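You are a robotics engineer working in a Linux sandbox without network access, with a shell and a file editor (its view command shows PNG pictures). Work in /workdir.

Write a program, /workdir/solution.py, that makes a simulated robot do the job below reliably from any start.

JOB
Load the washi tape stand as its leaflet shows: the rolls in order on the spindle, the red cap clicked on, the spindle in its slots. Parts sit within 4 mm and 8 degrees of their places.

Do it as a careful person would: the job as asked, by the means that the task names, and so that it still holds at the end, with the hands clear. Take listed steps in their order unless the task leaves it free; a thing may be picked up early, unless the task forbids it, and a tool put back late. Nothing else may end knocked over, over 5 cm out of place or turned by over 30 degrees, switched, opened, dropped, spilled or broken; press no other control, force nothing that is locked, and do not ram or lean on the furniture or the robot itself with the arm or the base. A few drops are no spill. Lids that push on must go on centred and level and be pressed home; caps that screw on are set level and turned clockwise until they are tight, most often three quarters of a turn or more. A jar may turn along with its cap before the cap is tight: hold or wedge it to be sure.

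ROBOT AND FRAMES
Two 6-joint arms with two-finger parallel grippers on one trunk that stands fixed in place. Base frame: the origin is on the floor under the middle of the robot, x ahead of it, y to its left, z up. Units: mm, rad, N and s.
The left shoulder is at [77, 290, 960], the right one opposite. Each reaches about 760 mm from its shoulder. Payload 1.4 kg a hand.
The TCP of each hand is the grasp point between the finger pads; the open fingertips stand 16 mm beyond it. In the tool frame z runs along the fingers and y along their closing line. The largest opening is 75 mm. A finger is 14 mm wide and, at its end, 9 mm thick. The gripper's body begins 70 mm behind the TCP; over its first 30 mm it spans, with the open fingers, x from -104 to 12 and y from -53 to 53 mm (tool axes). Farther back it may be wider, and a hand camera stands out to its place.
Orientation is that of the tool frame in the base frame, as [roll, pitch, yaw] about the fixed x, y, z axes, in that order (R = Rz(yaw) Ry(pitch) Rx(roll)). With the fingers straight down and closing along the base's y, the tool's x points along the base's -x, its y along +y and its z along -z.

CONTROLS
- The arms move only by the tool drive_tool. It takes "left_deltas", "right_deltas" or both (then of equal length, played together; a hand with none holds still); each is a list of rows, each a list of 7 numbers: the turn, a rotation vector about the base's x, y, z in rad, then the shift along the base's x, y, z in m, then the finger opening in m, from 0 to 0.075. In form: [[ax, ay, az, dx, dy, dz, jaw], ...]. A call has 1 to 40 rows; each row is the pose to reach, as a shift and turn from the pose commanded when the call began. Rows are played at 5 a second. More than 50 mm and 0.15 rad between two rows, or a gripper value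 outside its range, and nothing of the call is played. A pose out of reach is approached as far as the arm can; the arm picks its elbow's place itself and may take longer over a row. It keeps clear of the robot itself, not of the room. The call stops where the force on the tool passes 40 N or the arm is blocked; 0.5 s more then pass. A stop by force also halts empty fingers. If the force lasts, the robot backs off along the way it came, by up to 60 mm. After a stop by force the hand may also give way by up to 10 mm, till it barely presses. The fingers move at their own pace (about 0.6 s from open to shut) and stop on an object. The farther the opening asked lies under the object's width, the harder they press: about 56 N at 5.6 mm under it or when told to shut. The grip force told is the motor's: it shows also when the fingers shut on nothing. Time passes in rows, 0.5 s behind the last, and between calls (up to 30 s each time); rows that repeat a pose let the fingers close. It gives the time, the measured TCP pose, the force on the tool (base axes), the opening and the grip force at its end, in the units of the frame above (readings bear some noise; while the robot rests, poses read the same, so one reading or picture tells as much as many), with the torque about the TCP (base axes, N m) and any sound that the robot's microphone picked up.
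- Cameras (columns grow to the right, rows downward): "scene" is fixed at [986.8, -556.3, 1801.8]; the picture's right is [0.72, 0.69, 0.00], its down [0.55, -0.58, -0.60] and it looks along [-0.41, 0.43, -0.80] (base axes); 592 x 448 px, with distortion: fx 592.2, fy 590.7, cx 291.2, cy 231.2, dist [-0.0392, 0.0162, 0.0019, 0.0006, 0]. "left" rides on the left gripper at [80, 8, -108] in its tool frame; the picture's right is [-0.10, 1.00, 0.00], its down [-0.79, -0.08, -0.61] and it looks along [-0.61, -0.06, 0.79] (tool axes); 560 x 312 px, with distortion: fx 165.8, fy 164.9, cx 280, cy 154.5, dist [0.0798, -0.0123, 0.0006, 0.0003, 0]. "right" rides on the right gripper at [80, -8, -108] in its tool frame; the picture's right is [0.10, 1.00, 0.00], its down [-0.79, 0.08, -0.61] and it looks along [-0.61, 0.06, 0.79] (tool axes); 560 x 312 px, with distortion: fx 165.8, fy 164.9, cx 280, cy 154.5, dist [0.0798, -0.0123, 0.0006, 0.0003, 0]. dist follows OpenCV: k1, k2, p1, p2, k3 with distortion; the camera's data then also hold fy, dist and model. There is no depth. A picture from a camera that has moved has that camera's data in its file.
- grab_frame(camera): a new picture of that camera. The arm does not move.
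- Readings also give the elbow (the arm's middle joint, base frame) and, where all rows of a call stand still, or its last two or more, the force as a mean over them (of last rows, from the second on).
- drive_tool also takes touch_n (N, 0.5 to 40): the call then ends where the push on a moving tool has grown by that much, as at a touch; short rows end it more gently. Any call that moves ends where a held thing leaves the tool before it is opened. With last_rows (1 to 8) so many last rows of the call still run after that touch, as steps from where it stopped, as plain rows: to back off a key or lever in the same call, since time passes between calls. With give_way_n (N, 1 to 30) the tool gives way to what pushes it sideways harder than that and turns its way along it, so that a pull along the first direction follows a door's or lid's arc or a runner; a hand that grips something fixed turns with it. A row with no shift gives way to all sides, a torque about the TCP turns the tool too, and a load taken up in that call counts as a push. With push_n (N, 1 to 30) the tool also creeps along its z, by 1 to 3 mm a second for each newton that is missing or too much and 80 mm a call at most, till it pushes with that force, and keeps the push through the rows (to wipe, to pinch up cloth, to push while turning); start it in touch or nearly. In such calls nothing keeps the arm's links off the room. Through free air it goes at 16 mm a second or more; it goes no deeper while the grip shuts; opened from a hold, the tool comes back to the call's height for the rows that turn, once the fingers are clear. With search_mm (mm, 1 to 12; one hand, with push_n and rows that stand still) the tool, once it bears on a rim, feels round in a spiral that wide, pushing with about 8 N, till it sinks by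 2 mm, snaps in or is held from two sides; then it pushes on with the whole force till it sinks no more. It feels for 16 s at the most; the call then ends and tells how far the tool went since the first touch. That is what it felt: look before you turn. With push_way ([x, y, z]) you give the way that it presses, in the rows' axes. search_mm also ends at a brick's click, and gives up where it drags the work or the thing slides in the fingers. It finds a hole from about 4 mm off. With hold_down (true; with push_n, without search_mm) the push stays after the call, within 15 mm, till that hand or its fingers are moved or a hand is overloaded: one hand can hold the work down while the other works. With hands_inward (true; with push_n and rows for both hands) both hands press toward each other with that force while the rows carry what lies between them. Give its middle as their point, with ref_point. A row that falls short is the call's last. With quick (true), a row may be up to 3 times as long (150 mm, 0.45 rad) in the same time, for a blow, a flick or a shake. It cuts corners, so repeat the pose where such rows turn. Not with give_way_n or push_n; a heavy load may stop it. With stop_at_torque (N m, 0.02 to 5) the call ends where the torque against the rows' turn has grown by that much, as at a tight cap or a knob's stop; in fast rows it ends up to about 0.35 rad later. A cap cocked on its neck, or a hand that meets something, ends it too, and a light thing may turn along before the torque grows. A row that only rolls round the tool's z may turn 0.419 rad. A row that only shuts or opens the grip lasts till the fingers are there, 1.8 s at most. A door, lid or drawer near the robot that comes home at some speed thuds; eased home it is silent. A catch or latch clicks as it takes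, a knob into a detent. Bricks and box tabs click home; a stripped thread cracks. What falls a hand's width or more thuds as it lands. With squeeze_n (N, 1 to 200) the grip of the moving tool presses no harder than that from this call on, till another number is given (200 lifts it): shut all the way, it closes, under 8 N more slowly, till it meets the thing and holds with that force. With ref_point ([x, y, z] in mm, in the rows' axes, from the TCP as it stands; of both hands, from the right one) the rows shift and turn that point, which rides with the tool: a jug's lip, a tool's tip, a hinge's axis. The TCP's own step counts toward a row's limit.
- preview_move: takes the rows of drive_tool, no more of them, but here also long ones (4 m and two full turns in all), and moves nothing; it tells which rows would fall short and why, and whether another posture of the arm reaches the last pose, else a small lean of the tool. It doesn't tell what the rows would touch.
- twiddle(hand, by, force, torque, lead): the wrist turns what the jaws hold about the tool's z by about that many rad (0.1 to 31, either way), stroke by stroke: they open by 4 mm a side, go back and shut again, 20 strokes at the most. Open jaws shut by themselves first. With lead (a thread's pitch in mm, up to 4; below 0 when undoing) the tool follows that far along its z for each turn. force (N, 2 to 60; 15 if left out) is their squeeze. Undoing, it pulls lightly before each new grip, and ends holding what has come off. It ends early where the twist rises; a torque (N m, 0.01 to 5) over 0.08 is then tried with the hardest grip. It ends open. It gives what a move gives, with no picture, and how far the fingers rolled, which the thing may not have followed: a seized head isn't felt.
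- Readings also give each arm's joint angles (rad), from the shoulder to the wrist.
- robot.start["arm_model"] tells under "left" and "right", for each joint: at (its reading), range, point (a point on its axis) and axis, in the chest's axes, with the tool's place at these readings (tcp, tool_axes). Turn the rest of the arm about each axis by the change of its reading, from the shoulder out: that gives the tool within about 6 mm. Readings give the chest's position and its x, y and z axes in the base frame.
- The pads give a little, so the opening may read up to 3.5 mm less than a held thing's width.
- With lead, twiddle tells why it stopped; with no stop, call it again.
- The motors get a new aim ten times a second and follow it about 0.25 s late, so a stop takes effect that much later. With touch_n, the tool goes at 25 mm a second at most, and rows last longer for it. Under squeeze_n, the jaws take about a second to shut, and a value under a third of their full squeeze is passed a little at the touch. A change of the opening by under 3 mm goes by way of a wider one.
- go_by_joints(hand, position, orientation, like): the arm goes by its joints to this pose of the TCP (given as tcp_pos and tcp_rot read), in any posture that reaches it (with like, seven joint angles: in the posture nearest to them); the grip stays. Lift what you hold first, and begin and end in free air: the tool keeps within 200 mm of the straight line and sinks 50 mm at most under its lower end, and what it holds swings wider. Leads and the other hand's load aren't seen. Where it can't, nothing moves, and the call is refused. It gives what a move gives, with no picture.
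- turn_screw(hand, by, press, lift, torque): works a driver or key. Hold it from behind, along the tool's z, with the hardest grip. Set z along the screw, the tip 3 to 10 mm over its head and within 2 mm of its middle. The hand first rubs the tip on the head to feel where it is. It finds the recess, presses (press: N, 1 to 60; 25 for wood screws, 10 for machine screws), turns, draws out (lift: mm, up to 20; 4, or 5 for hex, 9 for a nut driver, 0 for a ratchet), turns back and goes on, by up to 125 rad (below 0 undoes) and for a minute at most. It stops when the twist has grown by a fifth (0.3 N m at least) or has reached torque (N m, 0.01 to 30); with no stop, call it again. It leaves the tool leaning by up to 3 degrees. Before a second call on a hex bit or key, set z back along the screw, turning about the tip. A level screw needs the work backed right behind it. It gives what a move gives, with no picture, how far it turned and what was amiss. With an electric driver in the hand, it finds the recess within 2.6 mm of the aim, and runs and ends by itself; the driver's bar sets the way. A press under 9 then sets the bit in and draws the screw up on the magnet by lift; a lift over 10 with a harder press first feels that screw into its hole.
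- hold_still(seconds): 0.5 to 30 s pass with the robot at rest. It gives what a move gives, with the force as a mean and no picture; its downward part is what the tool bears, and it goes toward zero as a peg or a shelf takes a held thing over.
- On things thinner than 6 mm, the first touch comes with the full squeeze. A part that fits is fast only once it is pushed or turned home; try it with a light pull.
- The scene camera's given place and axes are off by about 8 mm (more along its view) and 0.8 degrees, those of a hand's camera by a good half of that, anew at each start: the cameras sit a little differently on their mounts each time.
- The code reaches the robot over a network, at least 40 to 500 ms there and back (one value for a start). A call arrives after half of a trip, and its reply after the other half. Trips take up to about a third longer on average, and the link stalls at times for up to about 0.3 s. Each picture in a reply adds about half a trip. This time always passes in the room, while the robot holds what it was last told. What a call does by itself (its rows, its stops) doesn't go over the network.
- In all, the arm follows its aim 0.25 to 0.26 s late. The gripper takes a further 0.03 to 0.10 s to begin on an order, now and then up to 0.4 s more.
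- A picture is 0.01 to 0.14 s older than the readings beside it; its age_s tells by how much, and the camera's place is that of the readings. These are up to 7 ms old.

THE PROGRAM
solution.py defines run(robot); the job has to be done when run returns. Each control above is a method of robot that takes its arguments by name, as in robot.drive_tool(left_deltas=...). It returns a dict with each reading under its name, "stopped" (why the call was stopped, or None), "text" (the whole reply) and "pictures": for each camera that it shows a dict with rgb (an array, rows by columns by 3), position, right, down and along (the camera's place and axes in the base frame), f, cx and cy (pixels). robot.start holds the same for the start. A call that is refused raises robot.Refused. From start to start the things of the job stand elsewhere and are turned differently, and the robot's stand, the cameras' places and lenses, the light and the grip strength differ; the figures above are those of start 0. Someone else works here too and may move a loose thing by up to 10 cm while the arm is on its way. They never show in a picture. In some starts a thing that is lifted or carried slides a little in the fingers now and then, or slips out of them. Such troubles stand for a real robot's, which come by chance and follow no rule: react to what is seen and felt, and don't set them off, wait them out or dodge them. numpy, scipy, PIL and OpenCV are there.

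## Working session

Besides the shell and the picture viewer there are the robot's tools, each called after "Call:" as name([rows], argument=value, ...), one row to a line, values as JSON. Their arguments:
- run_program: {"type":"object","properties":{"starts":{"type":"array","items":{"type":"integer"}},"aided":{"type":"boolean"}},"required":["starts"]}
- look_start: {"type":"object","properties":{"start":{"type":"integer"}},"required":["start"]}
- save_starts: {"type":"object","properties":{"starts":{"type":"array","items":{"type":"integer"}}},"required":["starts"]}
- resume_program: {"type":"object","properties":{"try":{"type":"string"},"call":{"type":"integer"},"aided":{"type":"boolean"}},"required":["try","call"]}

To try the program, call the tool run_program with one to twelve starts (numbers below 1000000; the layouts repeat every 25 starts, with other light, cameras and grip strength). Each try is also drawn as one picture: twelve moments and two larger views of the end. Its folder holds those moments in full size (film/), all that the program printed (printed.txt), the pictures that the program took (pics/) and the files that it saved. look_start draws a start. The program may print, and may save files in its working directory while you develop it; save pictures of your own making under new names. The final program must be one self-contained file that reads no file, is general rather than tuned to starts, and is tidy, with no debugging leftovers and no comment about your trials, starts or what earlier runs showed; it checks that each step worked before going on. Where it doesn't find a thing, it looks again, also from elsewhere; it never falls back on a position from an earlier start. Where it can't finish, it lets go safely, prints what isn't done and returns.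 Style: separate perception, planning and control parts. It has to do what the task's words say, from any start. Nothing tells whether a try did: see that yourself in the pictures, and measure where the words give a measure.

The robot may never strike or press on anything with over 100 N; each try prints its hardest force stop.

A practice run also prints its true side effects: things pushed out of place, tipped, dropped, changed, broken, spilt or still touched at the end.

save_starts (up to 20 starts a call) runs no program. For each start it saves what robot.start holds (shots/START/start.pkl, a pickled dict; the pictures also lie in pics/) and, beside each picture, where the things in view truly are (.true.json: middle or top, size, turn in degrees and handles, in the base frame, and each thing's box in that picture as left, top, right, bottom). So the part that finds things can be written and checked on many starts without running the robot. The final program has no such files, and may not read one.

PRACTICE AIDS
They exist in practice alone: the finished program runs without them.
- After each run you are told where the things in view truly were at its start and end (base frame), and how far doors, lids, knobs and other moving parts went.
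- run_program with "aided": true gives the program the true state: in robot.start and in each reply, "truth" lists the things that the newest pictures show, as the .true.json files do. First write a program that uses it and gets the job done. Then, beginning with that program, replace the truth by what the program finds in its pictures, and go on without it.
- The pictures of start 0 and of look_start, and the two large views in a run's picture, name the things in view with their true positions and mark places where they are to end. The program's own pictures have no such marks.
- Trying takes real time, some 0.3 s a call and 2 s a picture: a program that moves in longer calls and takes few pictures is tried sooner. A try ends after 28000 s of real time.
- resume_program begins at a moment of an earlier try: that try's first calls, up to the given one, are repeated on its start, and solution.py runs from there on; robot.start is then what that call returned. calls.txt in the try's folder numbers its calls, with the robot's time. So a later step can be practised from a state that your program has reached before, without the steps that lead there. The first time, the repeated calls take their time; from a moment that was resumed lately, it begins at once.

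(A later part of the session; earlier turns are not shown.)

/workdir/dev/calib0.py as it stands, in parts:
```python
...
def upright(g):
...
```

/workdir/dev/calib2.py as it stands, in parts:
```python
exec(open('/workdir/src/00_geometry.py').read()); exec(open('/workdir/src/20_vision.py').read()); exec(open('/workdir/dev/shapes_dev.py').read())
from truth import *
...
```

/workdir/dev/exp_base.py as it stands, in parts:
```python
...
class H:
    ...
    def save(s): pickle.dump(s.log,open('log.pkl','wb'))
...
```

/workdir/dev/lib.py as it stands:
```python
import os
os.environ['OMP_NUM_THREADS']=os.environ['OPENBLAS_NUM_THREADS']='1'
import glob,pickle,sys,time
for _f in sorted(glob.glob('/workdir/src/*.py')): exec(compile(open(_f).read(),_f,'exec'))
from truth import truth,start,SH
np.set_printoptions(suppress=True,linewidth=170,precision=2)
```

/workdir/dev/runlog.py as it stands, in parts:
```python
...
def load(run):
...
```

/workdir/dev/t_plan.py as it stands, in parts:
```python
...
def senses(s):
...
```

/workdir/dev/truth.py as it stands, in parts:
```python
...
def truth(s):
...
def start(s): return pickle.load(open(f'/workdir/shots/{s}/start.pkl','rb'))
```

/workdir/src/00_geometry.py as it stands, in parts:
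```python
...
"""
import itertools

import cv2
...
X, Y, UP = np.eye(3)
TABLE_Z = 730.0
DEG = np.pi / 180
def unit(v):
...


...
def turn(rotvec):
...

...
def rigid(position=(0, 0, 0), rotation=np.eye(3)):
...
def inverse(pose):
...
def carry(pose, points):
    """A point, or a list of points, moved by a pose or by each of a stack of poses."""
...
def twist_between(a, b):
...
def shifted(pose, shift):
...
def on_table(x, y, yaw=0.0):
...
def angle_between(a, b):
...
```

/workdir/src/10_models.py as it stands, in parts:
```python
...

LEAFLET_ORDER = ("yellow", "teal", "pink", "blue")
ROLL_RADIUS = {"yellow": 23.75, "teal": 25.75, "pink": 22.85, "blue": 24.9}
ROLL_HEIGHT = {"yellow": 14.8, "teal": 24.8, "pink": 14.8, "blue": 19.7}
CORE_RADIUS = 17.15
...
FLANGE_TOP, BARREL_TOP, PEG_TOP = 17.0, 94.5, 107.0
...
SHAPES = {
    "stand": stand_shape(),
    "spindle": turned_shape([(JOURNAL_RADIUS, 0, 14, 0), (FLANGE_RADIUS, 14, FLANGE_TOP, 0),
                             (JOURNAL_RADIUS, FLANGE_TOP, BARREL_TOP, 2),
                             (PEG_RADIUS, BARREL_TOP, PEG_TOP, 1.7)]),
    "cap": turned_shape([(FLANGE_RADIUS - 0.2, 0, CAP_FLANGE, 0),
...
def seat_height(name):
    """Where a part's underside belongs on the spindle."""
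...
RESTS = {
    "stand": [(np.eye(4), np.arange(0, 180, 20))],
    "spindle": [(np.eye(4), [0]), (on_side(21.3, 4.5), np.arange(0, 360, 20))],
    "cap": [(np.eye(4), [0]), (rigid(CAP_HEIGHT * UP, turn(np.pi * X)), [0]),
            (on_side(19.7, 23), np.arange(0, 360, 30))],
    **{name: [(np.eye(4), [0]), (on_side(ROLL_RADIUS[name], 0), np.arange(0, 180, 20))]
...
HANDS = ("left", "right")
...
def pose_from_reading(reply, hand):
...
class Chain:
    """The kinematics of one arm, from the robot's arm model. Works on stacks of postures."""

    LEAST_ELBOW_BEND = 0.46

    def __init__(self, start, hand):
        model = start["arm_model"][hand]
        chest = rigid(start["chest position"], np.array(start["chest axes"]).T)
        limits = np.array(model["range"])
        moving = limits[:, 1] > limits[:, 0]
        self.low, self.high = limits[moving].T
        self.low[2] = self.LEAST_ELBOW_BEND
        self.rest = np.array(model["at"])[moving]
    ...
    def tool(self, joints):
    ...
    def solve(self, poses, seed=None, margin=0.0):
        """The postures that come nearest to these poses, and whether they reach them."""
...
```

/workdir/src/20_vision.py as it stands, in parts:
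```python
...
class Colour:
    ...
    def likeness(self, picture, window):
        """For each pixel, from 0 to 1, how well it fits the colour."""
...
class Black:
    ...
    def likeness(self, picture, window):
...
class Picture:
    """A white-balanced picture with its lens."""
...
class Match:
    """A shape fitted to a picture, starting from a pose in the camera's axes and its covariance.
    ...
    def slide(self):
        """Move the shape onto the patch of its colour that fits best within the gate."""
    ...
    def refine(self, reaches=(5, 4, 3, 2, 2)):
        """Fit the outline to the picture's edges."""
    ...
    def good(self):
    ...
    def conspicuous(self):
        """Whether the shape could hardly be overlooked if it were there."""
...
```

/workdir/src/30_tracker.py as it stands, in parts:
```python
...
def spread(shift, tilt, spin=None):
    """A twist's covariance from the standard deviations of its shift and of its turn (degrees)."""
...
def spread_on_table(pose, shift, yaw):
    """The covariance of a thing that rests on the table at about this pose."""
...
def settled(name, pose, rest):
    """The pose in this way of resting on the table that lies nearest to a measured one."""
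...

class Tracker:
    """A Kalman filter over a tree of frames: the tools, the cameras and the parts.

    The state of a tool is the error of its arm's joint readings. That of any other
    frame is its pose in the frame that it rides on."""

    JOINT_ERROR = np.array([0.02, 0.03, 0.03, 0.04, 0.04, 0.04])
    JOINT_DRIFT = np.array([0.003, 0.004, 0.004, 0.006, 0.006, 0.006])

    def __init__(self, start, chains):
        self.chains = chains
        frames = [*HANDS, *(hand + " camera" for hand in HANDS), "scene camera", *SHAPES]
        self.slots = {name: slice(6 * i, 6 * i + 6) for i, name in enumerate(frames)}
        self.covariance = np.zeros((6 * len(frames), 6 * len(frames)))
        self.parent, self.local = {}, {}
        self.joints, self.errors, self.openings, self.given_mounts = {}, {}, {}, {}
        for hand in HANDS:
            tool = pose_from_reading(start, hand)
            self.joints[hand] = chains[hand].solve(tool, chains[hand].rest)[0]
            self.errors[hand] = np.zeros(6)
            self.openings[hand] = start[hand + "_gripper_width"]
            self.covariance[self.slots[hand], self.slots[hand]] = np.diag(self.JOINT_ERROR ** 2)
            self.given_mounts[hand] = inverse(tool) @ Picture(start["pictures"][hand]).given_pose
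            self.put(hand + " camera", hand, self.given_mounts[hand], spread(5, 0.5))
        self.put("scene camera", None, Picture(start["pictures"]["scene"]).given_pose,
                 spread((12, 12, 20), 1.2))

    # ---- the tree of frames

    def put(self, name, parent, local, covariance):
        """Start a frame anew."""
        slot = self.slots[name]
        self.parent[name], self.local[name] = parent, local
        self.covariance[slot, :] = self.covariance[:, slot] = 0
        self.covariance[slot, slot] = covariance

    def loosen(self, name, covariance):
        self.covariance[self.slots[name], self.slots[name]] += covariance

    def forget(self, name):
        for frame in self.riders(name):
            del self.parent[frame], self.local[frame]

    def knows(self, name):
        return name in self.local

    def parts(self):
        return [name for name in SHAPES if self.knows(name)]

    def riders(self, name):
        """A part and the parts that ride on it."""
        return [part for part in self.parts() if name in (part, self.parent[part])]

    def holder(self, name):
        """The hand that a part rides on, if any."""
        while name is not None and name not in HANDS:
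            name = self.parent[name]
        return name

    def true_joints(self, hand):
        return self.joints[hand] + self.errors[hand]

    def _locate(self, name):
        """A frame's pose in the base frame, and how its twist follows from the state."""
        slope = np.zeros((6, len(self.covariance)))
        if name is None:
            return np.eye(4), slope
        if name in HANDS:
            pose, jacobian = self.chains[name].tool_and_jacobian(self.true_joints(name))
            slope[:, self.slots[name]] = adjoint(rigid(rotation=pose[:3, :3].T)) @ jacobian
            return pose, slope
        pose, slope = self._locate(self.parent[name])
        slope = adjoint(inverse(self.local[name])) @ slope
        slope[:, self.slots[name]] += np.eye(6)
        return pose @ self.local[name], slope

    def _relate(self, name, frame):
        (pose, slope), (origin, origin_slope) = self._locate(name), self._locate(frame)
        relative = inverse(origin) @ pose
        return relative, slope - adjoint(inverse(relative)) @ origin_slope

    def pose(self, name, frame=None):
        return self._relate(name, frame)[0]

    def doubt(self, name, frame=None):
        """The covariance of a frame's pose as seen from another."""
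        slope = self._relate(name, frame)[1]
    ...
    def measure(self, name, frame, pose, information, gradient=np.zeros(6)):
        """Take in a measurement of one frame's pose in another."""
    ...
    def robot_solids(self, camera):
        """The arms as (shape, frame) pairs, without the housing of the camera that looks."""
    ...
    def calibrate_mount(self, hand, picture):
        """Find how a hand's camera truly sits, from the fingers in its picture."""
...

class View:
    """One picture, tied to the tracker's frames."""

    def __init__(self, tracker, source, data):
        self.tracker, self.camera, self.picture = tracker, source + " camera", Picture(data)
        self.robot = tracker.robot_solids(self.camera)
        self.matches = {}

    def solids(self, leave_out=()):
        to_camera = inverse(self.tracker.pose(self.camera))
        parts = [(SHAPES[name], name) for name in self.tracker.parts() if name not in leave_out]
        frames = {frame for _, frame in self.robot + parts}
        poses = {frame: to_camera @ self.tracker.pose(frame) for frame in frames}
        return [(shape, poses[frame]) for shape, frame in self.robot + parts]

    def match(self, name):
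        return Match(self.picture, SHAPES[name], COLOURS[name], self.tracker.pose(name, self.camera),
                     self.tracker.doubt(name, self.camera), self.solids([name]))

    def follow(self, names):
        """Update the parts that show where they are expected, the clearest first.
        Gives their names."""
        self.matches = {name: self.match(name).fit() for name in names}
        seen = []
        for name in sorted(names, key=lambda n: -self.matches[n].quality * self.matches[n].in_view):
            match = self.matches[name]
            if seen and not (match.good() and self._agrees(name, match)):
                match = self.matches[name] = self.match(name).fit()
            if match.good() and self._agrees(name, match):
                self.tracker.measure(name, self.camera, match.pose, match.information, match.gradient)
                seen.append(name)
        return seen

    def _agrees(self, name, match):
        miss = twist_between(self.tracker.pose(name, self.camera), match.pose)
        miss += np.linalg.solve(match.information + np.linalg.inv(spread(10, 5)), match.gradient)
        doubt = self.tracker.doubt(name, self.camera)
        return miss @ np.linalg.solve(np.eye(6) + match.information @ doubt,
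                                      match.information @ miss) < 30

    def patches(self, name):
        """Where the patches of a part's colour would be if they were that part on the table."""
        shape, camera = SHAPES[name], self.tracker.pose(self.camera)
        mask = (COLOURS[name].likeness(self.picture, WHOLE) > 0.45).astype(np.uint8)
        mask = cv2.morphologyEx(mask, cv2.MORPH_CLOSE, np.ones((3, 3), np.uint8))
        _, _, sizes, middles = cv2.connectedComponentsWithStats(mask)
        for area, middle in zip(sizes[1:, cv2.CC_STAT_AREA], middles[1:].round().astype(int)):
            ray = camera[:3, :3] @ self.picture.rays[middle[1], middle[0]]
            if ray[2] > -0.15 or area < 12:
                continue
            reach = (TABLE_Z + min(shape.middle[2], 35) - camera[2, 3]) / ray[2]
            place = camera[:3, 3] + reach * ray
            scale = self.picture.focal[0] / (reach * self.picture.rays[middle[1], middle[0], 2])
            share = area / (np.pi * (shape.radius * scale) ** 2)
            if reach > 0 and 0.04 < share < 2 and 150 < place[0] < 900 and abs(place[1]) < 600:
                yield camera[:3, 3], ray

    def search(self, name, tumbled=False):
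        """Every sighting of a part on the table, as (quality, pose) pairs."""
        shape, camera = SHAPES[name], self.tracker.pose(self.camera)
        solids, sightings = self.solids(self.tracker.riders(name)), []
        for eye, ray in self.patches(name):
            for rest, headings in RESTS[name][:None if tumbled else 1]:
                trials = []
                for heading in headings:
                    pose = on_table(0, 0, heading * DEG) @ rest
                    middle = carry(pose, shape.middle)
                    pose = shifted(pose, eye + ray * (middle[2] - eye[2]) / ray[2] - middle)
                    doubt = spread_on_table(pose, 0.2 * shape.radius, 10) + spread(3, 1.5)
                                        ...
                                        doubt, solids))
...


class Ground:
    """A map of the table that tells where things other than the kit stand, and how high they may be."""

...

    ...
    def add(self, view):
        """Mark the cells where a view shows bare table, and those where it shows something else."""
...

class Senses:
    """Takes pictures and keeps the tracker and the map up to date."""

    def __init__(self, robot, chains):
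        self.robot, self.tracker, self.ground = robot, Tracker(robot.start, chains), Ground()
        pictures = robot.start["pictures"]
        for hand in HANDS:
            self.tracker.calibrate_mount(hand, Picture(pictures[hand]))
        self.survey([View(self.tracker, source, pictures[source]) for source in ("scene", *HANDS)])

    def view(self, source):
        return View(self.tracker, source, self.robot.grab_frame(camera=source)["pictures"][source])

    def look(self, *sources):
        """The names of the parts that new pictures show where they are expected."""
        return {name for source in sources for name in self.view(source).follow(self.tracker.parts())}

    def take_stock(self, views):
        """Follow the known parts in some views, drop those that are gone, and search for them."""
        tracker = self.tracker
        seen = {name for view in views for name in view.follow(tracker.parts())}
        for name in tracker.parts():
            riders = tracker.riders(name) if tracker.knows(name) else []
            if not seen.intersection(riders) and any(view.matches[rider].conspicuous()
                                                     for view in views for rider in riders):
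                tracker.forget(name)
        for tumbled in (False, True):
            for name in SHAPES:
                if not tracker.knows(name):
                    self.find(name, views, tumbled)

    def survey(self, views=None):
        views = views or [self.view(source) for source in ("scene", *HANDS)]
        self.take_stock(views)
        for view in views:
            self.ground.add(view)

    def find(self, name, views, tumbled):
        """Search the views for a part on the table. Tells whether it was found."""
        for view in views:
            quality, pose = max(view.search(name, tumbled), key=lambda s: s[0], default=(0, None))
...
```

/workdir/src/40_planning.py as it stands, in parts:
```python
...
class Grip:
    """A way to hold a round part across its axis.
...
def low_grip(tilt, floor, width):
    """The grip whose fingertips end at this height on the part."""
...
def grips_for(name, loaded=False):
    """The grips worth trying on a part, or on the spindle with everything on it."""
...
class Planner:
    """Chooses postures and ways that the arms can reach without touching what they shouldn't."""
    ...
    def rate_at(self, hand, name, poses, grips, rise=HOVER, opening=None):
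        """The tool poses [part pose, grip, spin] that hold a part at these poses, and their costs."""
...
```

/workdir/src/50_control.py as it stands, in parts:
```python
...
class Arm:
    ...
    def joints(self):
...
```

```bash
cd /workdir/dev; cat > /tmp/t.py <<'E'
import sys; sys.path.insert(0,'/workdir/dev')
from t_plan import *
for s,n in ((9,'yellow'),(20,'teal'),(20,'yellow')):
    tr,g=senses(s); P=Planner(tr,g); print(s,n,{k:tr.pose(k)[:2,3].round() for k in tr.parts()}); print({k:v['centre'][:2] for k,v in truth(s).items()})
    grips=grips_for(n); h=seat_height(n); goals=[shifted(tr.pose('spindle'),(h+d)*UP) for d in ((2,) if h>30 else (2,12,22))]
    for hand in HANDS:
        tools,c=P.rate_at(hand,n,[tr.pose(n)],grips); print(hand,'pick',c[0].min(axis=1))
        tools,c=P.rate_at(hand,n,goals,grips,80,60); print(hand,'place',c.min(axis=(0,2)))
E
python3 /tmp/t.py; python3 - <<'E'
from PIL import Image
W=Image.new('RGB',(1184,448))
for i,s in enumerate((9,20)): W.paste(Image.open(f'/workdir/shots/{s}/pics/000_scene.png'),(592*i,0))
W.save('/tmp/v.png')
E
```

```text
9 yellow {'stand': array([527., -61.]), 'spindle': array([411.,   2.]), 'cap': array([417., 103.]), 'yellow': array([702.,  -7.]), 'teal': array([ 580., -228.]), 'pink': array([555., 127.]), 'blue': array([326.,  61.])}
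{'stand': [517.0, -63.0], 'spindle': [401.0, -2.0], 'yellow': [690.0, -7.0], 'teal': [571.0, -227.0], 'pink': [543.0, 124.0], 'blue': [317.0, 55.0], 'cap': [407.0, 99.0], 'leaflet': [686.0, 225.0]}
left pick [inf inf inf inf inf inf inf inf inf]
left place [0.15 0.09 0.   0.   0.   0.   0.   0.   0.  ]
right pick [inf inf inf inf inf inf inf inf inf]
right place [0.15 0.08 0.   0.   0.   0.   0.   0.   0.  ]
20 teal {'stand': array([ 577., -114.]), 'spindle': array([340., -29.]), 'cap': array([553.,  97.]), 'yellow': array([ 523., -235.]), 'teal': array([703., -49.]), 'pink': array([453., -18.]), 'blue': array([397., -93.])}
{'stand': [568.0, -116.0], 'spindle': [334.0, -30.0], 'yellow': [514.0, -235.0], 'teal': [693.0, -52.0], 'pink': [447.0, -19.0], 'blue': [390.0, -93.0], 'cap': [547.0, 94.0]}
left pick [inf inf inf inf inf inf inf inf inf]
left place [0.17 0.1  0.   0.   0.   0.   0.   0.   0.  ]
right pick [inf inf inf inf inf inf inf inf inf]
right place [0.17 0.1  0.   0.02 0.   0.   0.4  0.52 0.  ]
20 yellow {'stand': array([ 577., -114.]), 'spindle': array([340., -29.]), 'cap': array([553.,  97.]), 'yellow': array([ 523., -235.]), 'teal': array([703., -49.]), 'pink': array([453., -18.]), 'blue': array([397., -93.])}
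{'stand': [568.0, -116.0], 'spindle': [334.0, -30.0], 'yellow': [514.0, -235.0], 'teal': [693.0, -52.0], 'pink': [447.0, -19.0], 'blue': [390.0, -93.0], 'cap': [547.0, 94.0]}
left pick [inf inf inf inf inf inf inf inf inf]
left place [0.15 0.09 0.   0.   0.   0.   0.   0.   0.  ]
right pick [ 8.52  8.57  8.57  9.79  9.61 10.71 11.3  11.4  12.86]
right place [0.15 0.09 0.   0.02 0.   0.   0.4  0.52 0.  ]
```

View /tmp/v.png

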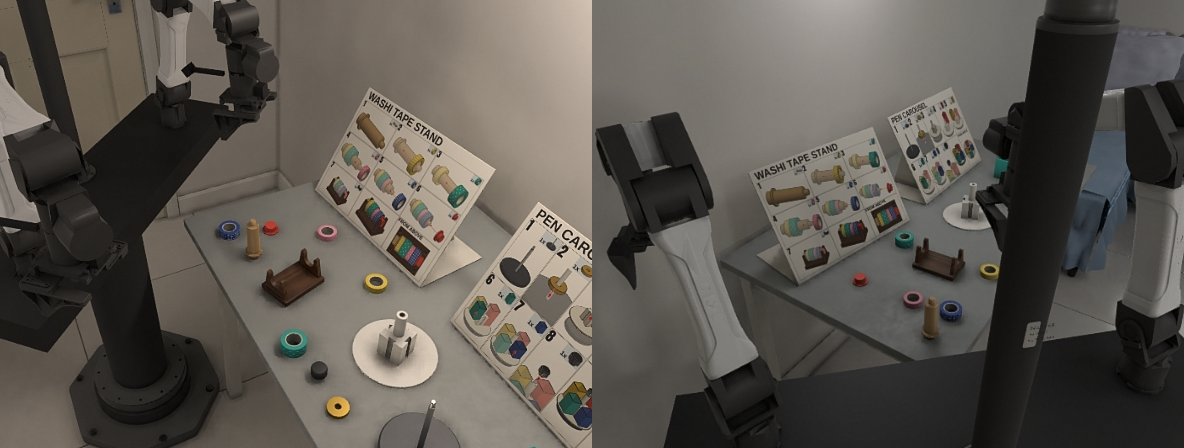

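```bash
cd /workdir/dev; cat > /tmp/t.py <<'E'
import sys; sys.path.insert(0,'/workdir/dev')
from t_plan import *
for s,n in ((9,'yellow'),(20,'teal')):
    tr,g=senses(s); P=Planner(tr,g); T=truth(s)
    for k in tr.parts(): tr.local[k][:2,3]=T[k]['centre'][:2]
    for h in HANDS: tr.errors[h]=np.zeros(6)
    H=ROLL_HEIGHT[n]
    for back in (0,8):
        tilts=(-35,-25,-15,38,41,44,47,50,53,56)
        grips=[low_grip(t,max(3,H-17),2*ROLL_RADIUS[n]) for t in tilts]
        for gr in grips: gr.tool=shifted(gr.tool,-back*unit(gr.tool[:3,2]*(1,1,0)))
        for hand in HANDS:
            tools,c=P.rate_at(hand,n,[tr.pose(n)],grips,rise=25); print(s,back,hand,'pick',c[0].min(axis=1))
    for hand in HANDS:
      for tilt in (30,37,44,50,56):
        grips=[]
        rolls=(-110,-90,-70,-45,0,45,70,90,110)
        for roll in rolls:
            R=turn(-tilt*DEG*Y)@DOWN@turn(roll*DEG*UP); gr=Grip(0,0,0)
            tip=np.array([0,0,H-7.])+unit(R[:,2]*(1,1,0))*(-17+7*np.tan(tilt*DEG)+9/np.cos(tilt*DEG))
            gr.tool=rigid(tip-16*R[:,2],R); grips.append(gr)
        tools,c=P.rate_at(hand,n,[tr.pose(n)],grips,rise=25,opening=0.1); print(s,hand,'hook',tilt,c[0].min(axis=1))
E
python3 /tmp/t.py
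```

```text
9 0 left pick [ inf  inf  inf  inf  inf  inf  inf  inf 3.81  inf]
9 0 right pick [ inf  inf  inf  inf  inf  inf  inf  inf 3.86  inf]
9 8 left pick [ inf  inf  inf  inf  inf  inf  inf  inf 3.06  inf]
9 8 right pick [ inf  inf  inf  inf  inf  inf  inf 1.88 3.18  inf]
9 left hook 30 [inf inf inf inf inf inf inf inf inf]
9 left hook 37 [inf inf inf inf inf inf inf inf inf]
9 left hook 44 [8.63 1.39 3.8   inf  inf  inf  inf 8.3   inf]
9 left hook 50 [  inf  1.3   1.99   inf   inf  2.4   4.58 12.03   inf]
9 left hook 56 [  inf  2.84  3.88   inf   inf  2.25  4.55 16.05   inf]
9 right hook 30 [inf inf inf inf inf inf inf inf inf]
9 right hook 37 [ inf  inf  inf  inf  inf  inf  inf  inf 3.47]
9 right hook 44 [ inf 3.72 3.5   inf  inf  inf 2.1  1.66 3.98]
9 right hook 50 [ inf 3.46 3.31 2.09  inf 2.36 1.8  1.12  inf]
9 right hook 56 [ inf 3.98 3.82 2.51  inf 3.54 3.63 2.7   inf]
20 0 left pick [inf inf inf inf inf inf inf inf inf inf]
20 0 right pick [ inf  inf  inf  inf  inf  inf 5.82  inf  inf  inf]
20 8 left pick [inf inf inf inf inf inf inf inf inf inf]
20 8 right pick [ inf  inf  inf  inf  inf 8.92 4.62  inf  inf  inf]
20 left hook 30 [inf inf inf inf inf inf inf inf inf]
20 left hook 37 [inf inf inf inf inf inf inf inf inf]
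20 left hook 44 [inf inf inf inf inf inf inf inf inf]
20 left hook 50 [ inf 1.96  inf  inf  inf  inf  inf  inf  inf]
20 left hook 56 [ inf 0.96 2.24  inf  inf  inf  inf  inf  inf]
20 right hook 30 [inf inf inf inf inf inf inf inf inf]
20 right hook 37 [inf inf inf inf inf inf inf inf inf]
20 right hook 44 [inf inf inf inf inf inf inf inf inf]
20 right hook 50 [ inf  inf  inf 3.12 2.13 2.92 2.31  inf  inf]
20 right hook 56 [ inf  inf 2.99 2.87  inf  inf 2.85  inf  inf]
```

View /workdir/start0/pics/000_scene.png

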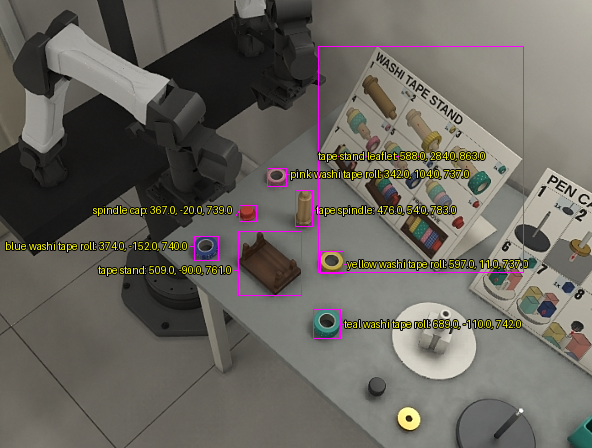

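```bash
cd /workdir; python3 - <<'E'
import sys; sys.path.insert(0,'dev')
from runlog import *
L=load('011_start7'); ch=Chain(L[0][2],'right')
for i in range(159,172):
    n,k,o=L[i]
    if n=='grab_frame': continue
    print(i,n,o['t'],o['right_tcp_pos'],np.array(k['right_deltas'][-1][3:6])*1000 if 'right_deltas' in k else k.get('position'),o['stopped'])
print(L[163][2]['text'][-300:])
L=load('011_start16'); print(L[119][2]['text'][-200:])
E
```

```text
159 drive_tool 332.0 [464.6, 116.5, 862.7] [-17.52 -17.86 -28.51] None
161 drive_tool 335.8 [466.0, 117.5, 864.5] [-18.8  -19.36 -25.97] stopped in row 5 (right hand): the arm was blocked; the commanded pose is now the measured one
162 drive_tool 337.3 [466.1, 116.8, 890.6] [ 1.73  1.88 28.56] None
163 go_by_joints 338.1 [466.3, 116.6, 890.6] [466.0999995091393, 116.79999945703196, 890.599999792147] None
167 drive_tool 344.1 [464.8, 112.4, 887.6] [ 0.31 -1.69  5.88] None
170 drive_tool 348.5 [463.7, 112.9, 870.8] [ -0.75  -0.29 -18.52] None
171 drive_tool 350.6 [463.0, 113.5, 869.5] [-0.04 -0.09 -0.42] None
_moment: [-0.01, 0.01, 0.03]
right_gripper_width: 27.0
right_gripper_force: 53.1
right_joint angles: [0.82, 0.66, 0.0, 1.571, -0.038, 1.656, 0.028]
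right_elbow: [186.2, -164.8, 1167.9]
chest position: [-0.1, -0.1, 960.1]
chest axes: [[1.0, 0.0, 0.0], [0.0, 1.0, 0.0], [0.0, 0.0, 1.0]]
stops so far: 1
3, -301.6, 1212.3]
left joints allow a turn about the tool's z of: [2.094, -2.094]
chest position: [0.1, -0.1, 960.0]
chest axes: [[1.0, 0.0, 0.0002], [0.0, 1.0, 0.0], [-0.0002, 0.0, 1.0]]
heard: snap
```

```bash
cd /workdir; git init -q 2>/dev/null; printf 'runs/\nshots/\npics/\nstart0/\n__pycache__/\nsolution.py\n' > .gitignore; git add -A >/dev/null; git -c user.name=me -c user.email=me@x commit -qm "first pipeline" ; python3 - <<'E'
s=open('src/00_geometry.py').read()
s=s.replace('import itertools\n','import copy\nimport itertools\n')
open('src/00_geometry.py','w').write(s)

s=open('src/10_models.py').read()
s=s.replace('''LEAFLET_ORDER = ("yellow", "teal", "pink", "blue")
''','''LEAFLET_ORDER = ("yellow", "teal", "pink", "blue")
STACK = (*LEAFLET_ORDER, "cap")
''')
s=s.replace('''    """The kinematics of one arm, from the robot's arm model. Works on stacks of postures."""
''','''    """The kinematics of one arm, from the robot's arm model. Works on stacks of postures.

    The elbow is kept bent: near the straight arm the tool can't be steered finely."""
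''')
open('src/10_models.py','w').write(s)

s=open('src/30_tracker.py').read()
a=s.index('class Tracker:'); b=s.index('    def true_joints(self, hand):')
s=s[:a]+'''class Tracker:
    """A Kalman filter over a tree of frames: the tools, the cameras and the parts.

    The state of a tool is the error of its arm's joint readings. That of any other
    frame is its pose in the frame that it rides on."""

    JOINT_ERROR = np.array([0.02, 0.03, 0.03, 0.04, 0.04, 0.04])
    JOINT_DRIFT = np.array([0.003, 0.004, 0.004, 0.006, 0.006, 0.006])

    def __init__(self, start, chains):
        self.chains = chains
        frames = [*HANDS, *(hand + " camera" for hand in HANDS), "scene camera", *SHAPES]
        self.slots = {name: slice(6 * i, 6 * i + 6) for i, name in enumerate(frames)}
        self.covariance = np.zeros((6 * len(frames), 6 * len(frames)))
        self.parent = {name: None for name in SHAPES}
        self.local = {name: np.eye(4) for name in SHAPES}
        self.lost = set(SHAPES)
        self.joints, self.errors, self.openings, self.given_mounts = {}, {}, {}, {}
        for hand in HANDS:
            tool = pose_from_reading(start, hand)
            self.joints[hand] = chains[hand].solve(tool, chains[hand].rest)[0]
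            self.errors[hand] = np.zeros(6)
            self.openings[hand] = start[hand + "_gripper_width"]
            self.loosen(hand, np.diag(self.JOINT_ERROR ** 2))
            self.given_mounts[hand] = inverse(tool) @ Picture(start["pictures"][hand]).given_pose
            self.put(hand + " camera", hand, self.given_mounts[hand], spread(5, 0.5))
        self.put("scene camera", None, Picture(start["pictures"]["scene"]).given_pose,
                 spread((12, 12, 20), 1.2))

    def snapshot(self):
        return copy.deepcopy((self.covariance, self.parent, self.local, self.lost, self.errors))

    def restore(self, snapshot):
        self.covariance, self.parent, self.local, self.lost, self.errors = snapshot

    # ---- the tree of frames

    def put(self, name, parent, local, covariance):
        """Start a frame anew."""
        slot = self.slots[name]
        self.parent[name], self.local[name] = parent, local
        self.lost.discard(name)
        self.covariance[slot, :] = self.covariance[:, slot] = 0
        self.covariance[slot, slot] = covariance

    def loosen(self, name, covariance):
        self.covariance[self.slots[name], self.slots[name]] += covariance

    def detach(self, name, covariance):
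        """Leave a part where it is now, riding on nothing."""
        self.put(name, None, self.pose(name), covariance)

    def lose(self, name):
        """Note that a part is gone from its place, with whatever rides on it."""
        self.detach(name, spread(0, 0))
        self.lost.add(name)

    def parts(self):
        """The parts whose places are known."""
        return [name for name in SHAPES if not self.lost & {name, self.parent[name]}]

    def group(self, name):
        """A part and the parts that ride on it."""
        return [name] + [part for part in STACK if self.parent[part] == name]

    def holder(self, name):
        """The hand that a part rides on, if any."""
        while name is not None and name not in HANDS:
            name = self.parent[name]
        return name

    def load(self, hand):
        """The part that a hand holds, if any."""
        return next((name for name in SHAPES if self.parent[name] == hand), None)

    def is_upright(self, name):
        return angle_between(self.pose(name)[:3, 2], UP) < 12 * DEG

'''+s[b:]

a=s.index('class View:'); b=s.index('class Ground:')
s=s[:a]+'''class View:
    """One picture, tied to the tracker's frames."""

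    def __init__(self, tracker, source, data):
        self.tracker, self.source, self.camera = tracker, source, source + " camera"
        self.picture = Picture(data)
        self.robot = tracker.robot_solids(self.camera)
        self.matches, self.seen = {}, set()

    def solids(self, leave_out=()):
        to_camera = inverse(self.tracker.pose(self.camera))
        parts = [(SHAPES[name], name) for name in self.tracker.parts() if name not in leave_out]
        frames = {frame for _, frame in self.robot + parts}
        poses = {frame: to_camera @ self.tracker.pose(frame) for frame in frames}
        return [(shape, poses[frame]) for shape, frame in self.robot + parts]

    def match(self, name):
        pose, doubt = self.tracker.pose(name, self.camera), self.tracker.doubt(name, self.camera)
        return Match(self.picture, SHAPES[name], COLOURS[name], pose, doubt, self.solids([name]))

    def follow(self, names):
        """Update the parts that show where they are expected, the clearest first."""
        self.seen.difference_update(names)
        self.matches.update({name: self.match(name).fit() for name in names})
        changed = False
        for name in sorted(names, key=lambda n: -self.matches[n].quality * self.matches[n].in_view):
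            match = self.matches[name]
            if changed and not (match.good() and self._agrees(name, match)):
                match = self.matches[name] = self.match(name).fit()
            if match.good() and self._agrees(name, match):
                self.tracker.measure(name, self.camera, match.pose, match.information,
                                     match.gradient)
                self.seen.add(name)
                changed = True

    def _agrees(self, name, match):
        miss = twist_between(self.tracker.pose(name, self.camera), match.pose)
        miss += np.linalg.solve(match.information + np.linalg.inv(spread(10, 5)), match.gradient)
        doubt = self.tracker.doubt(name, self.camera)
        return miss @ np.linalg.solve(np.eye(6) + match.information @ doubt,
                                      match.information @ miss) < 30

    def missed(self, names):
        """Those of these parts that should show clearly but don't."""
        return [name for name in names if name not in self.seen and name in self.matches
                and self.matches[name].conspicuous()]

    def follow_all(self):
        """Follow every part; allow for a part that slid in the fingers and an arm that strayed."""
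        tracker, hand = self.tracker, self.source
        load = tracker.load(hand)
        if load:
            tracker.loosen(load, spread(1, 1))
        self.follow(tracker.parts())
        if load and not self.seen.intersection(tracker.group(load)):
            self._retry(load, spread(8, 12), tracker.group(load))
        still = [name for name in tracker.parts() if tracker.holder(name) is None]
        if hand in HANDS and len(self.missed(still)) > len(self.seen.intersection(still)):
            self._retry(hand, np.diag(tracker.JOINT_ERROR ** 2) / 2, still, at_least=2)

    def _retry(self, frame, slack, names, at_least=1):
        """Follow some parts again with more doubt about a frame; keep that if it helps."""
        before, seen, matches = self.tracker.snapshot(), set(self.seen), dict(self.matches)
        self.tracker.loosen(frame, slack)
        self.follow(names)
        if len(self.seen) < len(seen) + at_least:
            self.tracker.restore(before)
            self.seen, self.matches = seen, matches

    def patches(self, name):
        """Rays to the patches of a part's colour that have about its size if on the table."""
        shape, camera = SHAPES[name], self.tracker.pose(self.camera)
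        mask = (COLOURS[name].likeness(self.picture, WHOLE) > 0.45).astype(np.uint8)
        mask = cv2.morphologyEx(mask, cv2.MORPH_CLOSE, np.ones((3, 3), np.uint8))
        _, _, sizes, middles = cv2.connectedComponentsWithStats(mask)
        for area, middle in zip(sizes[1:, cv2.CC_STAT_AREA], middles[1:].round().astype(int)):
            sight = self.picture.rays[middle[1], middle[0]]
            ray = camera[:3, :3] @ sight
            if ray[2] > -0.15 or area < 12:
                continue
            reach = (TABLE_Z + min(shape.middle[2], 35) - camera[2, 3]) / ray[2]
            place = camera[:3, 3] + reach * ray
            share = area / (np.pi * (shape.radius * self.picture.focal[0] / (reach * sight[2])) ** 2)
            if reach > 0 and 0.04 < share < 2.5 and 150 < place[0] < 900 and abs(place[1]) < 600:
                yield ray

    def search(self, name, tumbled):
        """The best sighting of a part with its riders, as a quality and a pose."""
        tracker, camera = self.tracker, self.tracker.pose(self.camera)
        members = {member: tracker.pose(member, name) for member in tracker.group(name)}
        lead = "teal" if "teal" in members else name
        shape, solids, sightings = SHAPES[lead], self.solids(members), [(0.0, None)]
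        slack = spread(8, 8) if tumbled else spread(3, 1.5)

        def trial(member, pose, doubt):
            others = [(SHAPES[m], pose @ local) for m, local in members.items() if m != member]
            return Match(self.picture, SHAPES[member], COLOURS[member], pose @ members[member],
                         doubt, solids + others)

        for ray, (rest, headings) in itertools.product(self.patches(lead),
                                                       RESTS[name][:None if tumbled else 1]):
            trials = []
            for heading in headings:
                pose = on_table(0, 0, heading * DEG) @ rest
                middle = carry(pose @ members[lead], shape.middle) - camera[:3, 3]
                pose = shifted(pose, ray * middle[2] / ray[2] - middle)
                doubt = spread_on_table(pose @ members[lead], 0.2 * shape.radius, 10) + slack
                trials.append(trial(lead, inverse(camera) @ pose, doubt))
            trials = [match for match in trials if match.in_view > 0.3 / len(members)]
            scores = [match.slide() for match in trials]
            for index in np.argsort(scores)[::-1][:1 + len(members)]:
                match = trials[index]
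                if scores[index] > 0.2 and match.refine().good():
                    pose = match.pose @ inverse(members[lead])
                    fits = [match] + [trial(m, pose, slack).fit() for m in members if m != lead]
                    quality = np.average([fit.quality for fit in fits],
                                         weights=[fit.pixels for fit in fits])
                    quality *= min(1, 0.4 + match.in_view) if len(members) == 1 else 1.3
                    pose = camera @ pose
                    sightings.append((quality, pose if tumbled else settled(name, pose, rest)))
        return max(sightings, key=lambda sighting: sighting[0])


'''+s[b:]

a=s.index('class Senses:')
s=s[:a]+'''class Senses:
    """Takes pictures and keeps the tracker and the map up to date."""

    def __init__(self, robot, chains):
        self.robot, self.tracker, self.ground = robot, Tracker(robot.start, chains), Ground()
        self.fallen, self.displaced = set(), set()
        pictures = robot.start["pictures"]
        for hand in HANDS:
            self.tracker.calibrate_mount(hand, Picture(pictures[hand]))
        self.survey([View(self.tracker, source, pictures[source]) for source in ("scene", *HANDS)])

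    def views(self, *sources):
        return [View(self.tracker, source, self.robot.grab_frame(camera=source)["pictures"][source])
                for source in sources]

    def look(self, *sources):
        """The parts that new pictures show in their places. Those seen elsewhere are displaced."""
        views = self.views(*sources)
        seen, gone = self._follow(views)
        self.displaced = {name for name in gone if self._find(name, views, tumbled=False)}
        return seen

    def survey(self, views=None):
        """Look with all cameras, search for whatever is gone from its place, and map the table."""
        views = views or self.views("scene", *HANDS)
        for name in self._follow(views)[1]:
            self.tracker.lose(name)
        for name in SHAPES:
            if name in self.tracker.lost and name not in self.fallen:
                self._find(name, views, tumbled=False)
        for name in SHAPES:
            if name in self.tracker.lost and not self._find_on_spindle(name, views):
                self._find(name, views, tumbled=True)
        self.fallen &= self.tracker.lost
        for view in views:
            self.ground.add(view)

    def _follow(self, views):
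        """The parts that the views show in their places, and the loose ones that are gone."""
        tracker = self.tracker
        for view in views:
            view.follow_all()
        seen = set().union(*(view.seen for view in views))
        loose = [name for name in tracker.parts() if tracker.parent[name] is None]
        return seen, [name for name in loose if not seen.intersection(tracker.group(name))
                      and any(view.missed(tracker.group(name)) for view in views)]

    def _find(self, name, views, tumbled):
        """Search the views for a part on the table. Tells whether it was found."""
        for view in views:
            quality, pose = view.search(name, tumbled)
            if quality > 0.65:
                doubt = spread_on_table(pose, 30, 10) + tumbled * spread(10, 10)
                self.tracker.put(name, None, pose, doubt)
                if tumbled:
                    self.unsettle_rolls(name)
                for other in [view] + [v for v in views if v is not view]:
                    other.follow(self.tracker.group(name))
                return True
        return False

    def _find_on_spindle(self, name, views):
        """Search for a part that may have fallen onto the spindle, at its seat or above it."""
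        tracker = self.tracker
        if "spindle" in tracker.lost or name not in STACK[len(tracker.group("spindle")) - 1:][:1]:
            return False
        for height in np.arange(seat_height(name), PEG_TOP + 6, 12):
            before = tracker.snapshot()
            tracker.put(name, "spindle", rigid(height * UP), spread(4, 8))
            for view in views:
                view.follow([name])
            if sum(view.matches[name].quality for view in views if name in view.seen) > 0.9:
                if name == "cap" or tracker.pose(name, "spindle")[2, 3] > seat_height(name) + 5:
                    tracker.detach(name, spread(3, 3))
                return True
            tracker.restore(before)
        return False

    def unsettle_rolls(self, name):
        """Allow for the play that the rolls have on a spindle which doesn't stand upright."""
        for roll in set(self.tracker.group(name)[1:]).intersection(LEAFLET_ORDER):
            self.tracker.loosen(roll, spread((2.5, 2.5, 1.2), 2))
'''
open('src/30_tracker.py','w').write(s)
E
grep -n "knows\|riders\|forget" src/*.py dev/t_*.py dev/wrap.py | cut -c1-120; cat dev/t_stock.py
```

```text
src/30_tracker.py:278:        """The best sighting of a part with its riders, as a quality and a pose."""
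src/40_planning.py:166:        riders = self.tracker.riders(name)
src/40_planning.py:169:        others = self.obstacles(riders)
src/40_planning.py:172:            own = [(SHAPES[rider], pose @ self.tracker.pose(rider, name)) for rider in riders]
src/60_job.py:36:                self.tracker.forget(held.pop())
src/60_job.py:65:            if not seen.intersection([name] if name != "spindle" else self.tracker.riders(name)):
src/60_job.py:73:        top = max(carry(tracker.pose(n), SHAPES[n].corners)[:, 2].max() for n in tracker.riders(name))
dev/t_track.py:12:        v=View(tr,c,st['pictures'][c]); seen=v.follow([n for n in('teal','cap','blue','yellow','pink',
dev/wrap.py:37:        if not tr.knows(b): continue
from lib import *
class R: pass
ims=[]
for s in map(int,sys.argv[2:]):
    r=R(); r.start=st=start(s); T=truth(s); t0=time.time()
    S=Senses(r,{h:Chain(st,h) for h in HANDS}); tr=S.tracker
    e=np.array([tr.pose(n)[:2,3]-T[n]['centre'][:2] for n in tr.parts()])
    print(s,len(tr.parts()),'err %.1f'%np.abs(e).max(),'%.1fs'%(time.time()-t0),flush=True)
    pickle.dump(S.ground,open(f'/tmp/ground{s}.pkl','wb'))
    g=S.ground; im=np.full(g.SIZE+(3,),60,np.uint8); im[g.bare>0]=150; im[g.taken>0]=(120,120,200); im[g.blocked>0]=(0,0,255)
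    im=cv2.resize(im,None,fx=2,fy=2,interpolation=cv2.INTER_NEAREST)
    px=lambda p: (int((p[1]+705)/5),int((p[0]-195)/5))
    for n,t in T.items():
        if n in SHAPES: cv2.circle(im,px(t['centre']),5,(0,255,0),1)
        elif 'leaflet' in n: 
            R_=turn(np.radians(t['yaw'])*UP)[:2,:2]; c=[px(t['centre'][:2]+R_@(np.array(k)*t['size'][:2])/2) for k in((1,1),(1,-1),(-1,-1),(-1,1))]; cv2.polylines(im,[np.array(c)],True,(255,255,0),1)
        else: cv2.circle(im,px(t['centre']),int(t['size'][0]/10),(255,255,0),1)
    ims.append(cv2.copyMakeBorder(im[::-1,::-1].copy(),2,2,2,2,0))
cv2.imwrite(sys.argv[1],np.vstack([np.hstack(ims[i:i+5]) for i in range(0,len(ims),5)]))bash: git: command not found
bash: git: command not found
```

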